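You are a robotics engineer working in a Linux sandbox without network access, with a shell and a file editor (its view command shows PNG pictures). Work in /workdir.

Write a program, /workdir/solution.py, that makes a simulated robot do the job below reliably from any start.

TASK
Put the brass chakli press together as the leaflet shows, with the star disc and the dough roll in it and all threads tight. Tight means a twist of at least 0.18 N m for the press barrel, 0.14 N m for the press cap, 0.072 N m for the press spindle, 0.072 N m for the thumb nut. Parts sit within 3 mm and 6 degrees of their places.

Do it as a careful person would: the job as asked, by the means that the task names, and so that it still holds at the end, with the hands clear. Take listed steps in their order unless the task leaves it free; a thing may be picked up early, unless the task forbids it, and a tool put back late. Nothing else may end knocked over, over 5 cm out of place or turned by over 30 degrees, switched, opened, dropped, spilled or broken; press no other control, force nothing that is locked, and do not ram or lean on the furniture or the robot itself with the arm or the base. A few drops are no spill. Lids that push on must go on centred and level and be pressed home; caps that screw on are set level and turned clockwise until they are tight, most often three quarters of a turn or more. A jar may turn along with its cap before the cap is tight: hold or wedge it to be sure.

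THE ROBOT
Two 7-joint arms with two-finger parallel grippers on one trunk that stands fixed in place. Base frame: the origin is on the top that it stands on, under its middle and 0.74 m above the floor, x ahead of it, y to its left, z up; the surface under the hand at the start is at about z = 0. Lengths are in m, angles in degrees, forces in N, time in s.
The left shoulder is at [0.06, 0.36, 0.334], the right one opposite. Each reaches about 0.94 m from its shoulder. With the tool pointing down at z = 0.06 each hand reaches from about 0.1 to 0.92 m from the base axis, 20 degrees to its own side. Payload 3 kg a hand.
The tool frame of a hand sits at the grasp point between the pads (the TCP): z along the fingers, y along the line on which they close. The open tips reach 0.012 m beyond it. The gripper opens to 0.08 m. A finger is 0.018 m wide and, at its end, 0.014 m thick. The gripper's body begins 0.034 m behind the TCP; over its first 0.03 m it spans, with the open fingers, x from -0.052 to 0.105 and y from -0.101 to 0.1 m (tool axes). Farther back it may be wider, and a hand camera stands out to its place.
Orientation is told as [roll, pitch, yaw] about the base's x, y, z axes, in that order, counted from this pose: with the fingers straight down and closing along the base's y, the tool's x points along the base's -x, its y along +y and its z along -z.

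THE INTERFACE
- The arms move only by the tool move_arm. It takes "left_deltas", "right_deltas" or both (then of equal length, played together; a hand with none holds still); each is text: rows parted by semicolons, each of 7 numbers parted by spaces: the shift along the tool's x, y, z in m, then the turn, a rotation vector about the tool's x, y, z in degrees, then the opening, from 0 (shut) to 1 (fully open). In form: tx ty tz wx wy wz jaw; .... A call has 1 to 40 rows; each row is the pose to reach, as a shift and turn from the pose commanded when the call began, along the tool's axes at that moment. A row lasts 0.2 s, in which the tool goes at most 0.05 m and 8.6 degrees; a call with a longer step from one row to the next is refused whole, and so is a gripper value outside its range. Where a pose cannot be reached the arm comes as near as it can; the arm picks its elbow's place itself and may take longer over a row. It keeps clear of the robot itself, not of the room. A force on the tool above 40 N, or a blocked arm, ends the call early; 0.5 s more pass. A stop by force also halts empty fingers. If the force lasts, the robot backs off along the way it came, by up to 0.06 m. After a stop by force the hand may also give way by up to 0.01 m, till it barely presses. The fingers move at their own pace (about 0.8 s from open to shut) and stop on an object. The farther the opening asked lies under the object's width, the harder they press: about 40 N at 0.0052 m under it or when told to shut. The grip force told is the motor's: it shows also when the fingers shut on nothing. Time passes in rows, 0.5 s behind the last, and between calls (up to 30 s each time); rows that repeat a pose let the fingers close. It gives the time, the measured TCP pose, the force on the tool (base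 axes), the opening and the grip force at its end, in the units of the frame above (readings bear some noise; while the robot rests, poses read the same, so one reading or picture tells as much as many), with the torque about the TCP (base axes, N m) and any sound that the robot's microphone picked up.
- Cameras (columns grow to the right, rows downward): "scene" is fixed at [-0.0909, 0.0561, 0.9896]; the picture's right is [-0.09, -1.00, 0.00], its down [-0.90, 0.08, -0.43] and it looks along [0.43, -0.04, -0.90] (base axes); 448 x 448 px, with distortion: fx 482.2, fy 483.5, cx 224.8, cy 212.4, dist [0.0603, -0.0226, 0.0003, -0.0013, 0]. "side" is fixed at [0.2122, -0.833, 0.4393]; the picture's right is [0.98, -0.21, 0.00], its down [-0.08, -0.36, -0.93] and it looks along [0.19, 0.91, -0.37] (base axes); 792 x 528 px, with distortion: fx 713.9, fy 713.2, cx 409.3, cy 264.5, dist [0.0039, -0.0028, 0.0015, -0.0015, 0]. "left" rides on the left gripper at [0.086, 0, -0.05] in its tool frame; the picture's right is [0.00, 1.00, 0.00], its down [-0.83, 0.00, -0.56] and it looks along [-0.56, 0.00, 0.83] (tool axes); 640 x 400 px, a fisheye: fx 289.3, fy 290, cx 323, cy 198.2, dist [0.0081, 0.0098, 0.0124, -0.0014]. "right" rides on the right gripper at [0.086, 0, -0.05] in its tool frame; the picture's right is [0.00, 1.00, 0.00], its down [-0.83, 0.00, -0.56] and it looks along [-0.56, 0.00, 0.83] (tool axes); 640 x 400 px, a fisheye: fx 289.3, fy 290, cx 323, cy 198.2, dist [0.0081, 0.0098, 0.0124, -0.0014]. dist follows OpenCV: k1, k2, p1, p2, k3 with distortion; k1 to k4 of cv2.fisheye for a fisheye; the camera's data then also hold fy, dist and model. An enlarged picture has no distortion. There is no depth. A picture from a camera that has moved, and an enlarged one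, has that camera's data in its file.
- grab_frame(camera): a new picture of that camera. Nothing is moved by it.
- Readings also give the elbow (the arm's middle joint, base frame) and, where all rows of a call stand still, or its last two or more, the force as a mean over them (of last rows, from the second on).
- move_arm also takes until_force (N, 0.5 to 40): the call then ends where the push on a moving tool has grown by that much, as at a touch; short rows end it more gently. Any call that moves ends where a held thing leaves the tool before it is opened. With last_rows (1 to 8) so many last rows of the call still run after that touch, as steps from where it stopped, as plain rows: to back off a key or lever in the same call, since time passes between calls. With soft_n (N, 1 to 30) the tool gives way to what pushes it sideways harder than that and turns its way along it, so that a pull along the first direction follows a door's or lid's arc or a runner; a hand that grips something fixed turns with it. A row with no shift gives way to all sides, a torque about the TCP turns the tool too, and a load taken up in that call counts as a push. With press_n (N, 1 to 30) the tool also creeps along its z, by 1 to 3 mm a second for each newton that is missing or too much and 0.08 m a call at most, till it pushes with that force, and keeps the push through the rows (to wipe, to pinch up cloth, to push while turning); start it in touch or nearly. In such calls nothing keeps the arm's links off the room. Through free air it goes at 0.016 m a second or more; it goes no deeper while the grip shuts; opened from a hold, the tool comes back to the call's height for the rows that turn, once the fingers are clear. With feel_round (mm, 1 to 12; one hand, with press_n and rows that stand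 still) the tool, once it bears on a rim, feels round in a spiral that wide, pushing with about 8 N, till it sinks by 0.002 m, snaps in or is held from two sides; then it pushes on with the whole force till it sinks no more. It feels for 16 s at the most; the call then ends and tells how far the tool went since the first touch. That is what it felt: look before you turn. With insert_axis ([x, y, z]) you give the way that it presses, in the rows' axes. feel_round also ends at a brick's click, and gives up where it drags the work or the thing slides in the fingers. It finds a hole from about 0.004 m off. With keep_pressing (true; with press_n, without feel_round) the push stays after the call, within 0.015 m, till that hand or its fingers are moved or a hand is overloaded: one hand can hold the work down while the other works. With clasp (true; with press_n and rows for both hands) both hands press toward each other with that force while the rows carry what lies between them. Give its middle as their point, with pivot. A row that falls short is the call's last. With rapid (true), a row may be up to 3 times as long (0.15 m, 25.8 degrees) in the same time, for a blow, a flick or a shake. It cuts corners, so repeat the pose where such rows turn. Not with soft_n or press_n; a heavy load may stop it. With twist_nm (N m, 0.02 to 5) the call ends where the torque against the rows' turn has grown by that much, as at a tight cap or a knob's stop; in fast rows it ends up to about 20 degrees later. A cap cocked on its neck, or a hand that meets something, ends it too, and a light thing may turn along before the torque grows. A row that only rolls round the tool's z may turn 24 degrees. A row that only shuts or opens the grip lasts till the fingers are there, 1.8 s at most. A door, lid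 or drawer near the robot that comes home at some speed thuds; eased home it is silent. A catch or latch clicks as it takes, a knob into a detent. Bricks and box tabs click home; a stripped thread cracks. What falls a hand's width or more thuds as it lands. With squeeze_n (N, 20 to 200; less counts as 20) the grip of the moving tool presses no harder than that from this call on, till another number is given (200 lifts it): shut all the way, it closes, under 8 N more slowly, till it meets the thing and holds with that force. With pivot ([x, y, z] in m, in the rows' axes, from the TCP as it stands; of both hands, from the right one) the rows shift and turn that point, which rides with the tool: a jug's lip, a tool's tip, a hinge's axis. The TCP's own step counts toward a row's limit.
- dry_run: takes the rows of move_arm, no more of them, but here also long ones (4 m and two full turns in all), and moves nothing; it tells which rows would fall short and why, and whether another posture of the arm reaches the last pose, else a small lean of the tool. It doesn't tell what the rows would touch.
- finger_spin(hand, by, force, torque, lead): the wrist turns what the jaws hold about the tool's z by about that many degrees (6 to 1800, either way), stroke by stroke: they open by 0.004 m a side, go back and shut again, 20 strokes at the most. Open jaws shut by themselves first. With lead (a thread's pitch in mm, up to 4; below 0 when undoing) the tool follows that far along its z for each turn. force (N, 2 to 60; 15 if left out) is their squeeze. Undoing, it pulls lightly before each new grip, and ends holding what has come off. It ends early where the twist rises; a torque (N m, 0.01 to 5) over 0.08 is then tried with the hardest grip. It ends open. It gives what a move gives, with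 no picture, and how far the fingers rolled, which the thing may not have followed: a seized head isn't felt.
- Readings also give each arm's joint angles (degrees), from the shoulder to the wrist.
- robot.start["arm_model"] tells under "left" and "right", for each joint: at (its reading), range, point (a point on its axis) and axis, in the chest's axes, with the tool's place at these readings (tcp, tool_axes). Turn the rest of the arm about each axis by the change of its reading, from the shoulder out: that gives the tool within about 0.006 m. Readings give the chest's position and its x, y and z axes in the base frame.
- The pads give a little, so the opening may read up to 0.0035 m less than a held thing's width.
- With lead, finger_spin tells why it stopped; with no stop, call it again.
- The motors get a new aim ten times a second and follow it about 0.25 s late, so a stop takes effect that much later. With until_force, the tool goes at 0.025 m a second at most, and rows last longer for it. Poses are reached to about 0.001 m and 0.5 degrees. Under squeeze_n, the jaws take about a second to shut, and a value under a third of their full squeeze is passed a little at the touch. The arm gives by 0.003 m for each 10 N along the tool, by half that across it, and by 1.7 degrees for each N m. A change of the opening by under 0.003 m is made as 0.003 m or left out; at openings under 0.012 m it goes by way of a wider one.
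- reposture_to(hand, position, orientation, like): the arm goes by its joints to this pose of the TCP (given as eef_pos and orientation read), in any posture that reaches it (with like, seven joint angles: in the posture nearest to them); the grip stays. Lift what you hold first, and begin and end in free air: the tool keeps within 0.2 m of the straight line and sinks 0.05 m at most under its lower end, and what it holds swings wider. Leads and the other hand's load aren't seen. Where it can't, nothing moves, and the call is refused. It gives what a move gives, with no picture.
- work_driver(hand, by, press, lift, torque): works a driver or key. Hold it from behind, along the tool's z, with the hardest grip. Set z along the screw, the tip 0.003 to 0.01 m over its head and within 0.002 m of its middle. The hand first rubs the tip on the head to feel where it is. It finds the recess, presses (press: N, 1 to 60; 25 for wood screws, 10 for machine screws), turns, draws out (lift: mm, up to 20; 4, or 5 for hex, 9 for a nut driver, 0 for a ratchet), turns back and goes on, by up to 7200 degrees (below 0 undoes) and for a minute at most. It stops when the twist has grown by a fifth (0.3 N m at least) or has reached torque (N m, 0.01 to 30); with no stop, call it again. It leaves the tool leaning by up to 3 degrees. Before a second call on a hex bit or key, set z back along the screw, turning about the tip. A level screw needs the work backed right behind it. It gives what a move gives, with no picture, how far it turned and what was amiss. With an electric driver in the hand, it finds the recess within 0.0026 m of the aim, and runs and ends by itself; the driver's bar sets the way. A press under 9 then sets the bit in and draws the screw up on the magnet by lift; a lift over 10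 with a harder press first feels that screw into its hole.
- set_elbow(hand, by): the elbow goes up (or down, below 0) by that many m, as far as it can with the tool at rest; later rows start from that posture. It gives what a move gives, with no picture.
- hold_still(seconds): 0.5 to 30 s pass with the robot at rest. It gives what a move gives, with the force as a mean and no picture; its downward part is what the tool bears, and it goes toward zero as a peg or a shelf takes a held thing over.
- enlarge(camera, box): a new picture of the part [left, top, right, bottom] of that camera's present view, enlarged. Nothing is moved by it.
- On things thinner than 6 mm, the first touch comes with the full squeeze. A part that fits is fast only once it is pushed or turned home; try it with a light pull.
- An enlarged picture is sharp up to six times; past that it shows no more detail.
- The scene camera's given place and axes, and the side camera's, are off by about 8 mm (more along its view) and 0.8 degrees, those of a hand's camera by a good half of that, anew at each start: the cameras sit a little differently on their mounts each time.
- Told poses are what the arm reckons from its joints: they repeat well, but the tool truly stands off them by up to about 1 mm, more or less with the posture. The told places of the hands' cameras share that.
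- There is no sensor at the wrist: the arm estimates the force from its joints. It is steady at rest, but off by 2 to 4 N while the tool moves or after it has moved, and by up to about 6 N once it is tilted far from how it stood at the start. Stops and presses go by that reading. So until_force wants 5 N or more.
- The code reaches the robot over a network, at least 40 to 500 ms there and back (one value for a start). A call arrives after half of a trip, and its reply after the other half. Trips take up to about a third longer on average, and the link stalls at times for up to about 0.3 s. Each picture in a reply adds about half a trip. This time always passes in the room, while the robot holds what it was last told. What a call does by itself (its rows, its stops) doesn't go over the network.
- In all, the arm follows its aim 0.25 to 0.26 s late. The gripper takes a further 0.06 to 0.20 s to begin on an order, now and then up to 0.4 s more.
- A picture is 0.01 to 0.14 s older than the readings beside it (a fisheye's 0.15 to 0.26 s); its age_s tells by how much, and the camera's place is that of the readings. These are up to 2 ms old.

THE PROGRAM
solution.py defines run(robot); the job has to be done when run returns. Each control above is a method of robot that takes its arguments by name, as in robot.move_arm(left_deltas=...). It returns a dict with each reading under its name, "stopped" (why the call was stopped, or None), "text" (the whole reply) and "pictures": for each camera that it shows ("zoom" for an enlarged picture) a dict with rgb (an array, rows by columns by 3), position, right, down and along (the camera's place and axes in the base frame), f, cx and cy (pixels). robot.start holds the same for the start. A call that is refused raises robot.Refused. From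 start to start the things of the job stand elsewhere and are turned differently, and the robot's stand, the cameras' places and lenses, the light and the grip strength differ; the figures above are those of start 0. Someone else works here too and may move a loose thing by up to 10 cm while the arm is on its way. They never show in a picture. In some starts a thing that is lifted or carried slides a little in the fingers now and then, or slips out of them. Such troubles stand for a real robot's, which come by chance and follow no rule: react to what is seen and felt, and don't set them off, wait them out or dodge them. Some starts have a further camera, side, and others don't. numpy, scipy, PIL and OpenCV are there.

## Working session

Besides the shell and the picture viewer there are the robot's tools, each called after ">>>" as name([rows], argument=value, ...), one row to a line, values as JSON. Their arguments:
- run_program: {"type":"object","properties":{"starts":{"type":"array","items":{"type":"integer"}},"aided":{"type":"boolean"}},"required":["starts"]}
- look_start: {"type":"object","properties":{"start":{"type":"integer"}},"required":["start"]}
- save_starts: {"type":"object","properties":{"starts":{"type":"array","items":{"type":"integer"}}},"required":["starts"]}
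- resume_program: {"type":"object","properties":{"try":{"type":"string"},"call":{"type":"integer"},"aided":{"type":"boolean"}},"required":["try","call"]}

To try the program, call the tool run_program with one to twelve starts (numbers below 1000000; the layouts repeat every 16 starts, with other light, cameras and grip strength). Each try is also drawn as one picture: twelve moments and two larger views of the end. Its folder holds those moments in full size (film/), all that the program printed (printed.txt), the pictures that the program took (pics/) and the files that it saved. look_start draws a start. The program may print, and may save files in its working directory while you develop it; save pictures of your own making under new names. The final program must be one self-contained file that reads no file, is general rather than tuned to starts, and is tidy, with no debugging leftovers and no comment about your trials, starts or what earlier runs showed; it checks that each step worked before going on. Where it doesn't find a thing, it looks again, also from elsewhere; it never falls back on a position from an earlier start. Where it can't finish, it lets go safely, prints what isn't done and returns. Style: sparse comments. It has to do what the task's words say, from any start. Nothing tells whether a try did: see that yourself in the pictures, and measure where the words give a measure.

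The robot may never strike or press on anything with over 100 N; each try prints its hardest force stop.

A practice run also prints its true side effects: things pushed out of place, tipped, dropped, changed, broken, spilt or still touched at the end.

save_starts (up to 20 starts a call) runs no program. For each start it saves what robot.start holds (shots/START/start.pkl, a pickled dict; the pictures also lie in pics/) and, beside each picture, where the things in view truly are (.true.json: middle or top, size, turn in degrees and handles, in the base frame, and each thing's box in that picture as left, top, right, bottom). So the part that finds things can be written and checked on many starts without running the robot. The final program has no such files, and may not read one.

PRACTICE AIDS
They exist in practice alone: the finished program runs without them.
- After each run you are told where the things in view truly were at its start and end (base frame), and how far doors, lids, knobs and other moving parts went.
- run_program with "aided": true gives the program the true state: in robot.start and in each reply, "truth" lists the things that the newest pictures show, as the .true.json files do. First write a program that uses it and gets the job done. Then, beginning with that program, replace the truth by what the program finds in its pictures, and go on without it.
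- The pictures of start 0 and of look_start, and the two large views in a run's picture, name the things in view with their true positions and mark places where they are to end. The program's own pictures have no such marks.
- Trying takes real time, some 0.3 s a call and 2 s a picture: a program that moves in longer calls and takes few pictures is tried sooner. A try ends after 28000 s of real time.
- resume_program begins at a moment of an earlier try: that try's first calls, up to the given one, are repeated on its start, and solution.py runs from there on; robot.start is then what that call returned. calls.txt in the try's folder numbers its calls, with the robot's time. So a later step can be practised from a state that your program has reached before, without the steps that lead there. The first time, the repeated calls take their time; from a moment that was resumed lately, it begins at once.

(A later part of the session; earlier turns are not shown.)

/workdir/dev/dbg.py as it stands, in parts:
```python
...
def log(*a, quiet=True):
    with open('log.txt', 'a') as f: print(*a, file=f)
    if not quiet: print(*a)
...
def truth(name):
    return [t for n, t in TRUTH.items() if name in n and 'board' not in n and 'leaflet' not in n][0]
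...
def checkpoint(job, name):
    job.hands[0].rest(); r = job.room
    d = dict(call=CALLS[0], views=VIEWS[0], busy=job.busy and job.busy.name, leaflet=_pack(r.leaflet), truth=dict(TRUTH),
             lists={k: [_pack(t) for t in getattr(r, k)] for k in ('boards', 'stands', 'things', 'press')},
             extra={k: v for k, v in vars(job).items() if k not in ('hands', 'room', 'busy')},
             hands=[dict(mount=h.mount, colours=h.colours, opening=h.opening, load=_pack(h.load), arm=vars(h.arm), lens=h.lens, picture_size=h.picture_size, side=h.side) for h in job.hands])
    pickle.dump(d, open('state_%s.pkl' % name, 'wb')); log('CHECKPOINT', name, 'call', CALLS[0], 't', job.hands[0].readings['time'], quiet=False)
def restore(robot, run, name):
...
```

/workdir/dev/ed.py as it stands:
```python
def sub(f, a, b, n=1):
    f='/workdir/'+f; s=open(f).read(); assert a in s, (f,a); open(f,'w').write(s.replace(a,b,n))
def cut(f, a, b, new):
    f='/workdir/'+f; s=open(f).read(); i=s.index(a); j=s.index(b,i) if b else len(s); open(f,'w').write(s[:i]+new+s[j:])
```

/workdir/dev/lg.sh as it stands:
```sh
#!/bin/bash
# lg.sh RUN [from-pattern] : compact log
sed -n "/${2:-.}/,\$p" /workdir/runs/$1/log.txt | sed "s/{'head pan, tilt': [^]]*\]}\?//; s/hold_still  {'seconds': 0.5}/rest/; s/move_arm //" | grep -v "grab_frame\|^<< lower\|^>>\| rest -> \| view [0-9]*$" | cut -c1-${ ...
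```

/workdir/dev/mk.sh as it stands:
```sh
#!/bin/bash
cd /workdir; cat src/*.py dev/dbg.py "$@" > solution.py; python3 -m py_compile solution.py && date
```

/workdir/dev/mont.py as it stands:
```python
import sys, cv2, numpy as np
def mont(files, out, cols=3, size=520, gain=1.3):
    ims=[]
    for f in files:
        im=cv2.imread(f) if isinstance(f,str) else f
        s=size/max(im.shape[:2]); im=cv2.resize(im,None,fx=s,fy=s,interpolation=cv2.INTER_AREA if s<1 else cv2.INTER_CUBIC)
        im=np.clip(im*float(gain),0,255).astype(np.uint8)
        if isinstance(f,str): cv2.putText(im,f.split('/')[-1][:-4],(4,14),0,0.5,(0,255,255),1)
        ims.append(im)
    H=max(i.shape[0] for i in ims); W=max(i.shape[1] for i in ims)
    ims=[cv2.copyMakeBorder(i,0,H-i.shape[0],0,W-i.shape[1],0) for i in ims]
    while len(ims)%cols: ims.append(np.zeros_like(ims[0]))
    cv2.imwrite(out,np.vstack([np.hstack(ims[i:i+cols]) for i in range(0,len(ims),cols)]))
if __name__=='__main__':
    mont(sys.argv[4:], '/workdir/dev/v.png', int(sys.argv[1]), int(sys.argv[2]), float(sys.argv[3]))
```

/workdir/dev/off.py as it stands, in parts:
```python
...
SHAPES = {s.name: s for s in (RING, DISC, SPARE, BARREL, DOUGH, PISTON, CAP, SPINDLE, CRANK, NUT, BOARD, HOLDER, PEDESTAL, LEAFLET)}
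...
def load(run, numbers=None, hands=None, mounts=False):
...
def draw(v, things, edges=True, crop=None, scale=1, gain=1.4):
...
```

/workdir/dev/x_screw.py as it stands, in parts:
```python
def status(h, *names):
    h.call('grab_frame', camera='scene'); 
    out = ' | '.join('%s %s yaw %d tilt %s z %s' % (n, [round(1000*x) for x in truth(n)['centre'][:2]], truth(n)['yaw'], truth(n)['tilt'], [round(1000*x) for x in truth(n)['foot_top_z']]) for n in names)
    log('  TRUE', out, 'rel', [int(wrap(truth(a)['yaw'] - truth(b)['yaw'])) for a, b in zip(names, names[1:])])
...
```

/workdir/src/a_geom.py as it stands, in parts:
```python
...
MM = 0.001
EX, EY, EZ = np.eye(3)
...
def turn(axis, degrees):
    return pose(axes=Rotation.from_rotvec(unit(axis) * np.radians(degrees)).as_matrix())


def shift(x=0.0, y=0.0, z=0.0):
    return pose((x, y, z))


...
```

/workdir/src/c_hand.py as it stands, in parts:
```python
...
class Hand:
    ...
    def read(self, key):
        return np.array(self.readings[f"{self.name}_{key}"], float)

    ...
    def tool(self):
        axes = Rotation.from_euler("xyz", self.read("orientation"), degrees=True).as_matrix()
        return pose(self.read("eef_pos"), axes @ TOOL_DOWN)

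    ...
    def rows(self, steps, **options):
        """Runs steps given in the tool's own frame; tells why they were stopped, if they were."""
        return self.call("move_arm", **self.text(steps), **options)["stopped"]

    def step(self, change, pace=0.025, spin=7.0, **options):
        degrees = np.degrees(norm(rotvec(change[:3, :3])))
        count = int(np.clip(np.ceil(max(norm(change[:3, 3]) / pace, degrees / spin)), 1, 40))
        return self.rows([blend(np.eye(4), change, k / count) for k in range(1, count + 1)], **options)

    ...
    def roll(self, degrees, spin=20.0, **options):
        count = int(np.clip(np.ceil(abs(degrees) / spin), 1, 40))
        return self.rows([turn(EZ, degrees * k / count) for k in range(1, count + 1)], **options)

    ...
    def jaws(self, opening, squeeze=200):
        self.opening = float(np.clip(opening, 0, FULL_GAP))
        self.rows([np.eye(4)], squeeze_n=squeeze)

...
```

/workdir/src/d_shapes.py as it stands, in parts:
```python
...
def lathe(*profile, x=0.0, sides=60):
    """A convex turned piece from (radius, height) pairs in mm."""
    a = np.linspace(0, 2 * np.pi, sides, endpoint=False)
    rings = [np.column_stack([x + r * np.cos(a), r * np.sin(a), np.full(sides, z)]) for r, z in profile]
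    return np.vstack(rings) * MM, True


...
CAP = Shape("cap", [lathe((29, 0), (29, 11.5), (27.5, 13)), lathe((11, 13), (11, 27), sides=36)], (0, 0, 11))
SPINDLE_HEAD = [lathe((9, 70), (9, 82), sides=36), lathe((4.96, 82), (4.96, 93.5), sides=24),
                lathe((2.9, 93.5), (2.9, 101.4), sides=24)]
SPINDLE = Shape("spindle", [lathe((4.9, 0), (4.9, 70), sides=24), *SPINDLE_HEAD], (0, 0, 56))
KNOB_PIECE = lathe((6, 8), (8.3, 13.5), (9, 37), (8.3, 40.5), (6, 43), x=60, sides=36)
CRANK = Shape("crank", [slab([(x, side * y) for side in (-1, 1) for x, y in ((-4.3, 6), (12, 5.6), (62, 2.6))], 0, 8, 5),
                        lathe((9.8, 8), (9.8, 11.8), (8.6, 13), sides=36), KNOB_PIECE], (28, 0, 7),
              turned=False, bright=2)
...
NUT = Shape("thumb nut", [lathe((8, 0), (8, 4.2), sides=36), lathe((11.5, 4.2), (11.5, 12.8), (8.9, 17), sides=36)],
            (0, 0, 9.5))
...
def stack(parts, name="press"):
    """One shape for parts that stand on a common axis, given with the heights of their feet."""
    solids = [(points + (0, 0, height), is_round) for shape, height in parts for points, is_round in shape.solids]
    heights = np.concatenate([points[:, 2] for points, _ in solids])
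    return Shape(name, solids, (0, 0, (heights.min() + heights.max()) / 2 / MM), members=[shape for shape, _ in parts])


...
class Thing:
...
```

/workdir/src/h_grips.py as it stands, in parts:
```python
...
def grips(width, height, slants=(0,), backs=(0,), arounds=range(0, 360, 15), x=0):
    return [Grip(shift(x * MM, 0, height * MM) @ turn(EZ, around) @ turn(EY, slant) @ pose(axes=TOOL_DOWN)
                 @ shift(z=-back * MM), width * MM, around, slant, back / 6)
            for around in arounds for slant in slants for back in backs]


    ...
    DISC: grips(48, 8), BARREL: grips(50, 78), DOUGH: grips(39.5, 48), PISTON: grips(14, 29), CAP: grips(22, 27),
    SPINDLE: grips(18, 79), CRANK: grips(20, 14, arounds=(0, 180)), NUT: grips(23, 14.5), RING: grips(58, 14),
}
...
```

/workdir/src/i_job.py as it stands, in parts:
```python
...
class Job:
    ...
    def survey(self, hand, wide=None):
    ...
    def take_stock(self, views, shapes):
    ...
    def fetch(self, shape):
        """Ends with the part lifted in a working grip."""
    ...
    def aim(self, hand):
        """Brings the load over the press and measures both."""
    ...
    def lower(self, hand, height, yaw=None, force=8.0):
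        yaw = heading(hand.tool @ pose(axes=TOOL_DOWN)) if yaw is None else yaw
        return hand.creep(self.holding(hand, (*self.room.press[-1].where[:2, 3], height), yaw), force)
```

```bash
cd /workdir && python3 - <<'E'
exec(open('dev/ed.py').read())
sub('src/d_shapes.py','((-4.3, 6), (12, 5.6), (62, 2.6))','((-5, 6.4), (11, 6), (62, 2.4))')
sub('src/d_shapes.py','lathe((9.8, 8), (9.8, 11.8), (8.6, 13), sides=36)','lathe((9.9, 8), (9.9, 11.2), (9.1, 12), sides=36)')
sub('src/d_shapes.py','''lathe((4.96, 82), (4.96, 93.5), sides=24),
                lathe((2.9, 93.5), (2.9, 101.4), sides=24)]''','''lathe((4.96, 82), (4.96, 94), sides=24),
                lathe((3, 94), (3, 101), (2, 102.5), sides=24)]''')
sub('src/h_grips.py','grips(20, 14, arounds=(0, 180))','grips(20, 14, arounds=(0,))')
E
cat > dev/e13.py <<'E'
def sure_fetch(job, shape, rest):
    for attempt in range(4):
        try:
            h = job.fetch(shape); job.aim(h); return h
        except Trouble as e:
            log('TROUBLE', e, quiet=False); h = job.busy
            h.step(shift(z=-0.05), pace=0.015); h.jaws(0.08)
            views = job.survey(job.hands[1]) + job.survey(job.hands[0]); job.take_stock(views, rest)
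def run(robot):
    job = restore(robot, '022_start12', 'spindle'); room = job.room; h = job.busy
    N = ('crank', 'spindle', 'cap', 'ring'); status(h, *N)
    room.press[-1].where[2, 3] = 0.088; room.press[-2].where[2, 3] = 0.085
    for p in room.press: p.where[:2, 3] = (0.285, 0.028)
    h = sure_fetch(job, CRANK, [CRANK, NUT]); status(h, *N); checkpoint(job, 'crank_aimed')
E
dev/mk.sh dev/x_screw.py dev/e13.py
```

```text
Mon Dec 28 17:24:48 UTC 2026
```

>>> resume_program(try="runs/022_start12", call=524, aided=true)

```text
start 12: the program ran to its end; ended at 804 s after 28 calls; force stops 0; side effects: press crank is still touched; picture: runs/024_start12/film.png
truly, at the start (base frame, m): press ring middle [0.285, 0.03, 0.007], turned -90.0 degrees; star disc middle [0.365, 0.245, 0.023], turned -90.0 degrees; dough roll middle [0.279, 0.235, 0.033], turned 11.0 degrees; press piston middle [0.229, 0.332, 0.025], turned -54.0 degrees; press crank middle [0.401, -0.197, 0.03], turned 25.0 degrees; press barrel middle [0.387, -0.121, 0.033], turned 62.0 degrees; press cap middle [0.245, -0.13, 0.022], turned 158.0 degrees; press spindle middle [0.36, -0.25, 0.059], turned 90.0 degrees; thumb nut middle [0.228, -0.23, 0.017], turned -64.0 degrees; chakli press leaflet middle [0.581, 0.002, 0.133], turned -91.0 degrees; sieve disc middle [0.365, 0.175, 0.023], turned -90.0 degrees; white crank board middle [0.305, -0.185, 0.022], turned -90.0 degrees; ribbon disc middle [0.365, 0.315, 0.023], turned -90.0 degrees; white disc board middle [0.305, 0.245, 0.011], turned -90.0 degrees
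truly, at the end (base frame, m): press ring middle [0.285, 0.028, 0.007], turned 82.0 degrees; press crank middle [0.255, 0.028, 0.252], turned 180.0 degrees; press barrel middle [0.285, 0.028, 0.05], turned 165.0 degrees; press cap middle [0.285, 0.028, 0.099], turned -148.0 degrees; press spindle middle [0.285, 0.028, 0.139], turned 133.0 degrees; thumb nut middle [0.228, -0.23, 0.017], turned -64.0 degrees; sieve disc middle [0.365, 0.175, 0.023], turned -90.0 degrees; white crank board middle [0.305, -0.185, 0.022], turned -90.0 degrees; white disc board middle [0.305, 0.245, 0.011], turned -90.0 degrees; chakli press leaflet middle [0.581, 0.002, 0.133], turned -91.0 degrees; ribbon disc middle [0.365, 0.315, 0.023], turned -90.0 degrees
CHECKPOINT crank_aimed call 552 t 803.8
```

```bash
cd /workdir && dev/lg.sh 024_start12 . 220 | sed 's/ q\[[^]]*\]//' | grep -v "fit(inspect" | tail -22; python3 - <<'E'
exec(open('/workdir/dev/off.py').read())
V,H=load('024_start12',mounts=True)
st=pickle.load(open('/workdir/runs/024_start12/state_crank_aimed.pkl','rb'))
ld=[h['load'] for h in st['hands'] if h['load']][0]
press=Thing(stack([(SHAPES[n],w[2,3]) for n,w,q in st['lists']['press'] if n in('ring','barrel','cap','spindle')]),shift(*st['lists']['press'][-1][1][:2,3]))
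ims=[draw(v,[Thing(CRANK,v.tool@ld[1]),press],gain=1.3,scale=2) for v in V[-2:]]
mont(ims,'/workdir/dev/v.png',2,900,1.0)
E
```

```text
<< inspect 0.6s crank      foot [ 374.4 -208.8    8.2] lean 2.8 axis [ 0.024 -0.043  0.999] head 25.3 q 0.79
<< plan_pick 0.1s crank      foot [ 374.4 -208.8    8.2] lean 2.8 axis [ 0.024 -0.043  0.999] head 25.3 q 0.79 | pick left cost 2.8 around 0 slant 0 open 36
   #534 1 rows to 0 0 0 0 0 0 0.45 {'squeeze_n': 200} -> l t775.2 p[0.4005, -0.1966, 0.1199] o[-0.1, -0.1, 140.1] F[-0.9, 0.2, -1.9] Tz0.06 gap0.0361 g0  
   #535 reposture_to   -> l t781.8 p[0.3765, -0.2115, 0.0721] o[2.7, 0.4, 25.0] F[1.4, -0.4, -0.4] Tz-0.02 gap0.0361 g0  
      fit(pick_up) crank      foot [ 374.  -208.6    8.5] lean 2.8 axis [ 0.018 -0.045  0.999] head 25.2 q 0.85
      fit(pick_up) crank      foot [ 374.3 -208.7    8.3] lean 2.5 axis [ 0.017 -0.039  0.999] head 25.2 q 0.83
   #538 9 rows to 0.0003 0.0003 0.0408 0.23 -0.47 0.16 0.45 {'until_force': 8.0} -> l t785.7 p[0.3757, -0.2098, 0.0315] o[2.6, -0.1, 24.9] F[-1.4, 0.2, -0.1] Tz-0.02 gap0.0361 g0  
   #539 4 rows to 0.0006 0.0004 0.0063 0.13 0.05 -0.32 0.45 {'until_force': 8.0} -> l t787.1 p[0.3745, -0.2093, 0.0251] o[2.7, -0.1, 25.5] F[-0.5, 1.0, 0.9] Tz-0.02 gap0.0361 g0  
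   #540 2 rows to -0.0001 -0.0001 0.0029 0.23 0.03 0.28 0.45 {'until_force': 8.0} -> l t788.1 p[0.3744, -0.2091, 0.0225] o[2.2, 0.0, 24.9] F[-0.4, -0.6, -0.1] Tz-0.03 gap0.0361 g0  
   #541 1 rows to 0 0 0 0 0 0 0 {'squeeze_n': 200} -> l t789.2 p[0.3743, -0.2091, 0.0223] o[2.2, 0.0, 24.9] F[-0.4, -0.1, 0.0] Tz-0.02 gap0.0185 g45  
   #543 2 rows to 0 0.0005 -0.012 0 0 0 0  -> l t791.4 p[0.3741, -0.2087, 0.0338] o[2.2, 0.1, 25.0] F[-0.3, 1.5, -1.3] Tz0.11 gap0.0185 g45  
   #544 4 rows to 0.0001 0.0022 -0.058 0 0 0 0  -> l t792.8 p[0.3734, -0.2088, 0.0921] o[2.2, 0.1, 25.0] F[-0.6, 0.5, -1.6] Tz0.06 gap0.0185 g44  
<< pick_up 0.1s 
<< fetch 4.0s 
   #545 reposture_to   -> l t796.0 p[0.2854, 0.0287, 0.2445] o[-0.3, 0.0, -59.7] F[0.8, -0.4, -2.4] Tz0.07 gap0.0185 g45  
   #548 reposture_to   -> l t801.0 p[0.2857, 0.0285, 0.2449] o[0.1, -0.2, -179.7] F[-0.9, 0.1, -0.5] Tz0.08 gap0.0185 g45  
      fit(measure_load) crank      foot [-0.  -0.2 13.8] lean 179.8 axis [ 0.    -0.003 -1.   ] head 179.7 q 0.80
<< measure_load 0.1s crank      foot [-0.  -0.2 13.8] lean 179.8 axis [ 0.    -0.003 -1.   ] head 179.7 q 0.80
      fit(aim) press      foot [285.1  28.7  -0.1] lean 0.0 axis [ 0. -0.  1.] head -0.0 q 0.65
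<< aim 0.3s press      foot [285.1  28.7  -0.1] lean 0.0 axis [ 0. -0.  1.] head -0.0 q 0.65
  TRUE crank [255, 28] yaw 180 tilt 2 z [230, 274] | spindle [285, 28] yaw 133 tilt 0 z [88, 190] | cap [285, 28] yaw -148 tilt 0 z [85, 112] | ring [285, 28] yaw 82 tilt 0 z [0, 14] rel [47, -79, 130]
CHECKPOINT crank_aimed call 552 t 803.8
```

View /workdir/dev/v.png

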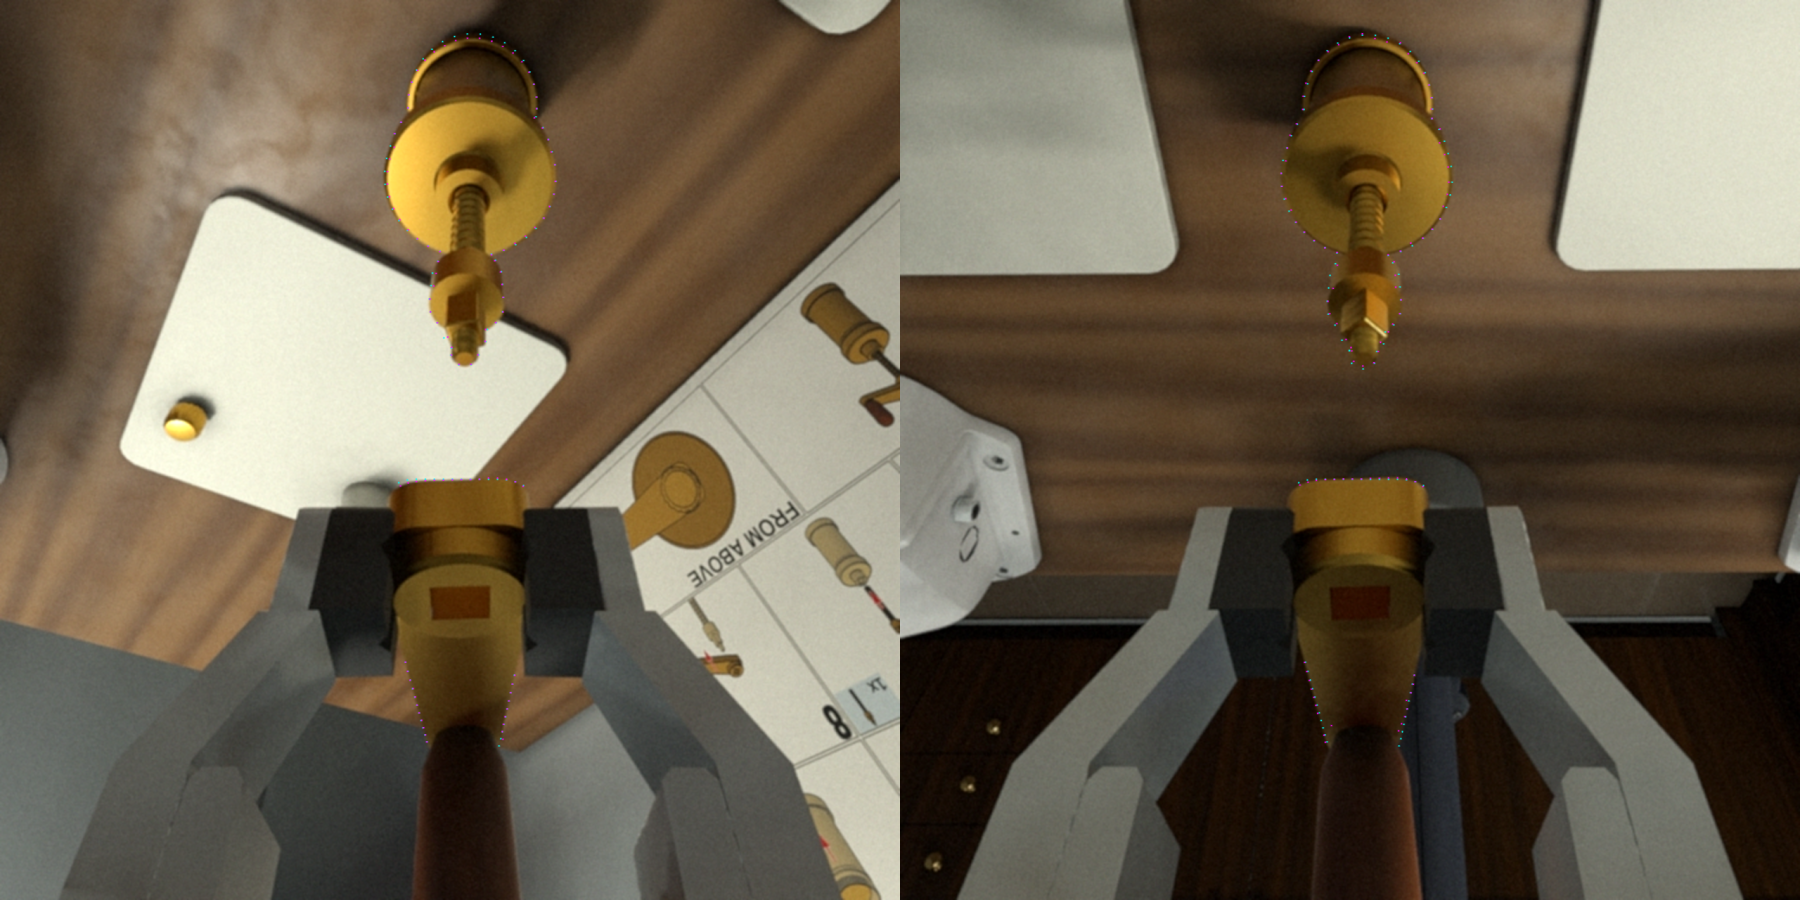

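```bash
cd /workdir && cat > dev/e14.py <<'E'
def run(robot):
    job = restore(robot, '024_start12', 'crank_aimed'); room = job.room; h = job.busy
    N = ('crank', 'spindle', 'ring'); status(h, *N)
    xy = room.press[-1].where[:2, 3].copy()
    h.load.where = h.load.where @ turn(EX, 0)
    h.roll(-100 - h.winding)
    for off in ((0, 0), (0.8, 0), (0, 1.4), (-1.8, 0)):
        room.press[-1].where[:2, 3] = xy + np.array(off) * MM
        log('OFFSET', off)
        job.lower(h, 0.192); log('touch', job.lower(h, 0.176, force=5)); status(h, *N)
        for k in range(5):
            h.rows([np.eye(4)] + [turn(EZ, 2.5 * i) for i in range(1, 9)], press_n=5, soft_n=2); status(h, *N)
            if truth('crank')['foot_top_z'][0] < 0.179: break
        h.rows([np.eye(4)] * 5, press_n=8, soft_n=2); status(h, *N)
        h.step(shift(z=-0.03), pace=0.005); status(h, *N)
        if truth('ring')['foot_top_z'][0] > 0.002: break
        h.roll(-100 - h.winding)
E
dev/mk.sh dev/x_screw.py dev/e14.py
```

```text
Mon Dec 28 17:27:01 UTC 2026
```

>>> resume_program(try="runs/024_start12", call=552, aided=true)

```text
start 12: the program ran to its end; ended at 878 s after 64 calls; force stops 0; side effects: press crank is still touched; picture: runs/025_start12/film.png
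truly, at the start (base frame, m): press ring middle [0.285, 0.03, 0.007], turned -90.0 degrees; star disc middle [0.365, 0.245, 0.023], turned -90.0 degrees; dough roll middle [0.279, 0.235, 0.033], turned 11.0 degrees; press piston middle [0.229, 0.332, 0.025], turned -54.0 degrees; press crank middle [0.401, -0.197, 0.03], turned 25.0 degrees; press barrel middle [0.387, -0.121, 0.033], turned 62.0 degrees; press cap middle [0.245, -0.13, 0.022], turned 158.0 degrees; press spindle middle [0.36, -0.25, 0.059], turned 90.0 degrees; thumb nut middle [0.228, -0.23, 0.017], turned -64.0 degrees; chakli press leaflet middle [0.581, 0.002, 0.133], turned -91.0 degrees; sieve disc middle [0.365, 0.175, 0.023], turned -90.0 degrees; white crank board middle [0.305, -0.185, 0.022], turned -90.0 degrees; ribbon disc middle [0.365, 0.315, 0.023], turned -90.0 degrees; white disc board middle [0.305, 0.245, 0.011], turned -90.0 degrees
truly, at the end (base frame, m): press ring middle [0.286, 0.027, 0.007], turned 75.0 degrees; press crank middle [0.314, 0.033, 0.218], turned 6.0 degrees; press barrel middle [0.286, 0.027, 0.05], turned 158.0 degrees; press cap middle [0.286, 0.027, 0.099], turned -155.0 degrees; press spindle middle [0.286, 0.027, 0.139], turned 126.0 degrees; thumb nut middle [0.228, -0.23, 0.017], turned -64.0 degrees; sieve disc middle [0.365, 0.175, 0.023], turned -90.0 degrees; white disc board middle [0.305, 0.245, 0.011], turned -90.0 degrees; white crank board middle [0.305, -0.185, 0.022], turned -90.0 degrees; chakli press leaflet middle [0.581, 0.002, 0.133], turned -91.0 degrees; ribbon disc middle [0.365, 0.315, 0.023], turned -90.0 degrees
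```

```bash
cd /workdir && dev/lg.sh 025_start12 . 260 | sed 's/ q\[[^]]*\]//' | grep "TRUE\|press_n\|OFFSET\|STOP" | cut -c1-190
```

```text
  TRUE crank [255, 28] yaw 180 tilt 2 z [230, 274] | spindle [285, 28] yaw 133 tilt 0 z [88, 190] | ring [285, 28] yaw 82 tilt 0 z [0, 14] rel [47, 51]
OFFSET (0, 0)
   #559 4 rows to 0 -0.0003 0.0062 0.17 0.12 -0.1 0 {'until_force': 5} -> l t813.4 p[0.2846, 0.0292, 0.1955] o[0.0, -0.1, -2.6] F[-0.1, -0.2, -1.5] Tz0.05 gap0.0185 g45 STOP in row 4 (left h
  TRUE crank [315, 28] yaw -3 tilt 2 z [181, 225] | spindle [285, 28] yaw 133 tilt 0 z [88, 190] | ring [285, 28] yaw 82 tilt 0 z [0, 14] rel [-136, 51]
   #561 9 rows to 0 0 0 0 0 20 0 {'press_n': 5, 'soft_n': 2} -> l t816.1 p[0.2843, 0.0287, 0.1949] o[-0.3, -0.3, -22.4] F[2.0, 2.1, 4.2] Tz0.03 gap0.0185 g45  
  TRUE crank [312, 17] yaw -23 tilt 2 z [180, 224] | spindle [285, 28] yaw 133 tilt 0 z [87, 190] | ring [285, 28] yaw 82 tilt 0 z [0, 14] rel [-156, 51]
   #563 9 rows to 0 0 0 0 0 20 0 {'press_n': 5, 'soft_n': 2} -> l t818.7 p[0.2838, 0.0293, 0.1923] o[0.1, -0.4, -42.5] F[0.7, 1.1, -1.4] Tz0.03 gap0.0185 g44  
  TRUE crank [306, 9] yaw -43 tilt 2 z [178, 222] | spindle [285, 28] yaw 133 tilt 0 z [88, 190] | ring [285, 28] yaw 82 tilt 0 z [0, 14] rel [-176, 51]
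   #565 5 rows to 0 0 0 0 0 0 0 {'press_n': 8, 'soft_n': 2} -> l t820.5 p[0.2844, 0.0294, 0.1836] o[0.1, -0.4, -42.5] F[-0.3, 1.4, 1.8] Tz-0.09 gap0.0185 g45  
  TRUE crank [307, 9] yaw -43 tilt 2 z [169, 213] | spindle [285, 28] yaw 135 tilt 0 z [87, 190] | ring [285, 28] yaw 83 tilt 0 z [0, 14] rel [-178, 52]
  TRUE crank [307, 9] yaw -43 tilt 2 z [199, 243] | spindle [285, 28] yaw 135 tilt 0 z [88, 190] | ring [285, 28] yaw 83 tilt 0 z [0, 14] rel [-178, 52]
OFFSET (0.8, 0)
   #573 4 rows to -0 0.0003 0.0062 0.07 0.12 -0 0 {'until_force': 5} -> l t829.1 p[0.2856, 0.0284, 0.1959] o[-0.1, -0.1, 4.2] F[-0.3, 0.6, 0.1] Tz0.04 gap0.0185 g45 STOP in row 4 (left hand)
  TRUE crank [316, 31] yaw 4 tilt 2 z [181, 225] | spindle [285, 28] yaw 135 tilt 0 z [87, 190] | ring [285, 28] yaw 83 tilt 0 z [0, 14] rel [-131, 52]
   #575 9 rows to 0 0 0 0 0 20 0 {'press_n': 5, 'soft_n': 2} -> l t831.7 p[0.2854, 0.0283, 0.1957] o[-0.1, -0.5, -15.8] F[-0.7, 2.0, 4.9] Tz0.02 gap0.0185 g45  
  TRUE crank [315, 20] yaw -16 tilt 1 z [181, 225] | spindle [285, 28] yaw 135 tilt 0 z [87, 190] | ring [285, 28] yaw 83 tilt 0 z [0, 14] rel [-151, 52]
   #577 9 rows to 0 0 0 0 0 20 0 {'press_n': 5, 'soft_n': 2} -> l t834.3 p[0.285, 0.029, 0.1939] o[0.2, -0.4, -35.5] F[-2.0, 1.1, 3.7] Tz0.18 gap0.0185 g45  
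  TRUE crank [310, 11] yaw -36 tilt 1 z [180, 223] | spindle [286, 28] yaw 135 tilt 0 z [87, 190] | ring [285, 28] yaw 83 tilt 0 z [0, 14] rel [-171, 52]
   #579 9 rows to 0 0 0 0 0 20 0 {'press_n': 5, 'soft_n': 2} -> l t837.0 p[0.2859, 0.0286, 0.188] o[0.8, -0.5, -55.5] F[-1.0, 0.9, 3.4] Tz0.08 gap0.0185 g45  
  TRUE crank [303, 3] yaw -56 tilt 0 z [174, 217] | spindle [287, 27] yaw 129 tilt 0 z [87, 190] | ring [287, 27] yaw 77 tilt 0 z [0, 14] rel [175, 52]
   #581 5 rows to 0 0 0 0 0 0 0 {'press_n': 8, 'soft_n': 2} -> l t838.8 p[0.2859, 0.0285, 0.187] o[0.8, -0.5, -55.5] F[-1.1, 1.6, 4.3] Tz-0.00 gap0.0185 g45  
  TRUE crank [303, 3] yaw -56 tilt 0 z [173, 216] | spindle [287, 27] yaw 129 tilt 0 z [87, 190] | ring [287, 27] yaw 77 tilt 0 z [0, 14] rel [175, 52]
  TRUE crank [302, 4] yaw -56 tilt 1 z [201, 244] | spindle [286, 27] yaw 128 tilt 0 z [88, 190] | ring [286, 27] yaw 77 tilt 0 z [0, 14] rel [176, 51]
OFFSET (0, 1.4)
   #588 2 rows to 0.0003 0.0001 0.0061 -0.13 -0.08 0 0 {'until_force': 5} -> l t846.1 p[0.2848, 0.0299, 0.2021] o[0.0, -0.1, 3.4] F[0.7, -0.9, -1.4] Tz-0.05 gap0.0185 g45 STOP in row 2 (left
  TRUE crank [315, 32] yaw 3 tilt 1 z [187, 231] | spindle [286, 28] yaw 128 tilt 0 z [88, 190] | ring [286, 27] yaw 77 tilt 0 z [0, 14] rel [-125, 51]
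   #590 9 rows to 0 0 0 0 0 20 0 {'press_n': 5, 'soft_n': 2} -> l t848.8 p[0.286, 0.0297, 0.1955] o[-0.5, -0.5, -16.6] F[1.0, -0.3, 5.0] Tz-0.14 gap0.0185 g45  
  TRUE crank [315, 21] yaw -17 tilt 2 z [181, 225] | spindle [286, 28] yaw 128 tilt 0 z [87, 190] | ring [286, 27] yaw 77 tilt 0 z [0, 14] rel [-145, 51]
   #592 9 rows to 0 0 0 0 0 20 0 {'press_n': 5, 'soft_n': 2} -> l t851.4 p[0.2858, 0.0295, 0.1948] o[0.1, 0.2, -36.8] F[0.8, -0.4, 3.2] Tz-0.05 gap0.0185 g45  
  TRUE crank [310, 11] yaw -37 tilt 1 z [180, 224] | spindle [286, 28] yaw 128 tilt 0 z [87, 190] | ring [286, 27] yaw 77 tilt 0 z [0, 14] rel [-165, 51]
   #594 9 rows to 0 0 0 0 0 20 0 {'press_n': 5, 'soft_n': 2} -> l t854.0 p[0.2856, 0.0289, 0.1896] o[0.2, 0.3, -56.5] F[-1.0, -0.1, 2.1] Tz-0.05 gap0.0185 g45  
  TRUE crank [303, 3] yaw -57 tilt 1 z [174, 219] | spindle [286, 28] yaw 127 tilt 0 z [87, 190] | ring [286, 28] yaw 76 tilt 0 z [0, 14] rel [176, 51]
   #596 5 rows to 0 0 0 0 0 0 0 {'press_n': 8, 'soft_n': 2} -> l t855.8 p[0.2858, 0.0287, 0.1877] o[0.2, 0.3, -56.4] F[-1.7, 1.5, 5.8] Tz-0.05 gap0.0185 g45  
  TRUE crank [303, 3] yaw -56 tilt 1 z [172, 217] | spindle [286, 27] yaw 127 tilt 0 z [87, 190] | ring [286, 28] yaw 76 tilt 0 z [0, 14] rel [177, 51]
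  TRUE crank [302, 3] yaw -57 tilt 1 z [200, 245] | spindle [286, 28] yaw 127 tilt 0 z [88, 190] | ring [286, 28] yaw 76 tilt 0 z [0, 14] rel [176, 51]
OFFSET (-1.8, 0)
   #604 3 rows to 0.0002 0.0003 0.0056 0.37 0.22 0 0 {'until_force': 5} -> l t864.7 p[0.2835, 0.029, 0.1956] o[-0.3, -0.2, 4.5] F[0.6, 0.2, 0.3] Tz0.02 gap0.0185 g45 STOP in row 3 (left hand
  TRUE crank [314, 31] yaw 4 tilt 2 z [181, 225] | spindle [286, 28] yaw 127 tilt 0 z [87, 190] | ring [286, 28] yaw 76 tilt 0 z [0, 14] rel [-123, 51]
   #606 9 rows to 0 0 0 0 0 20 0 {'press_n': 5, 'soft_n': 2} -> l t867.3 p[0.2837, 0.0292, 0.1956] o[0.0, -0.2, -15.3] F[0.5, 2.1, 3.7] Tz-0.02 gap0.0185 g45  
  TRUE crank [313, 21] yaw -15 tilt 1 z [181, 225] | spindle [286, 27] yaw 127 tilt 0 z [87, 190] | ring [286, 28] yaw 76 tilt 0 z [0, 14] rel [-142, 51]
   #608 9 rows to 0 0 0 0 0 20 0 {'press_n': 5, 'soft_n': 2} -> l t869.9 p[0.2837, 0.0292, 0.1956] o[-0.1, -0.2, -35.4] F[1.2, 1.0, 2.4] Tz-0.02 gap0.0185 g45  
  TRUE crank [308, 12] yaw -35 tilt 1 z [181, 225] | spindle [286, 27] yaw 127 tilt 0 z [87, 190] | ring [286, 28] yaw 75 tilt 0 z [0, 14] rel [-162, 52]
   #610 9 rows to 0 0 0 0 0 20 0 {'press_n': 5, 'soft_n': 2} -> l t872.5 p[0.2836, 0.0301, 0.1919] o[-0.7, 0.3, -55.5] F[0.8, -1.1, -2.0] Tz-0.16 gap0.0185 g45  
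  TRUE crank [301, 5] yaw -56 tilt 2 z [177, 222] | spindle [284, 28] yaw 127 tilt 1 z [88, 191] | ring [286, 28] yaw 75 tilt 1 z [0, 15] rel [177, 52]
   #612 5 rows to 0 0 0 0 0 0 0 {'press_n': 8, 'soft_n': 2} -> l t874.4 p[0.2847, 0.029, 0.1833] o[-0.5, -0.1, -55.5] F[2.6, -0.6, 4.8] Tz-0.15 gap0.0185 g46  
  TRUE crank [302, 4] yaw -56 tilt 2 z [169, 213] | spindle [285, 27] yaw 126 tilt 0 z [87, 190] | ring [286, 27] yaw 75 tilt 0 z [0, 14] rel [178, 51]
  TRUE crank [301, 4] yaw -56 tilt 2 z [195, 240] | spindle [286, 27] yaw 126 tilt 0 z [88, 190] | ring [286, 27] yaw 75 tilt 0 z [0, 14] rel [178, 51]
```

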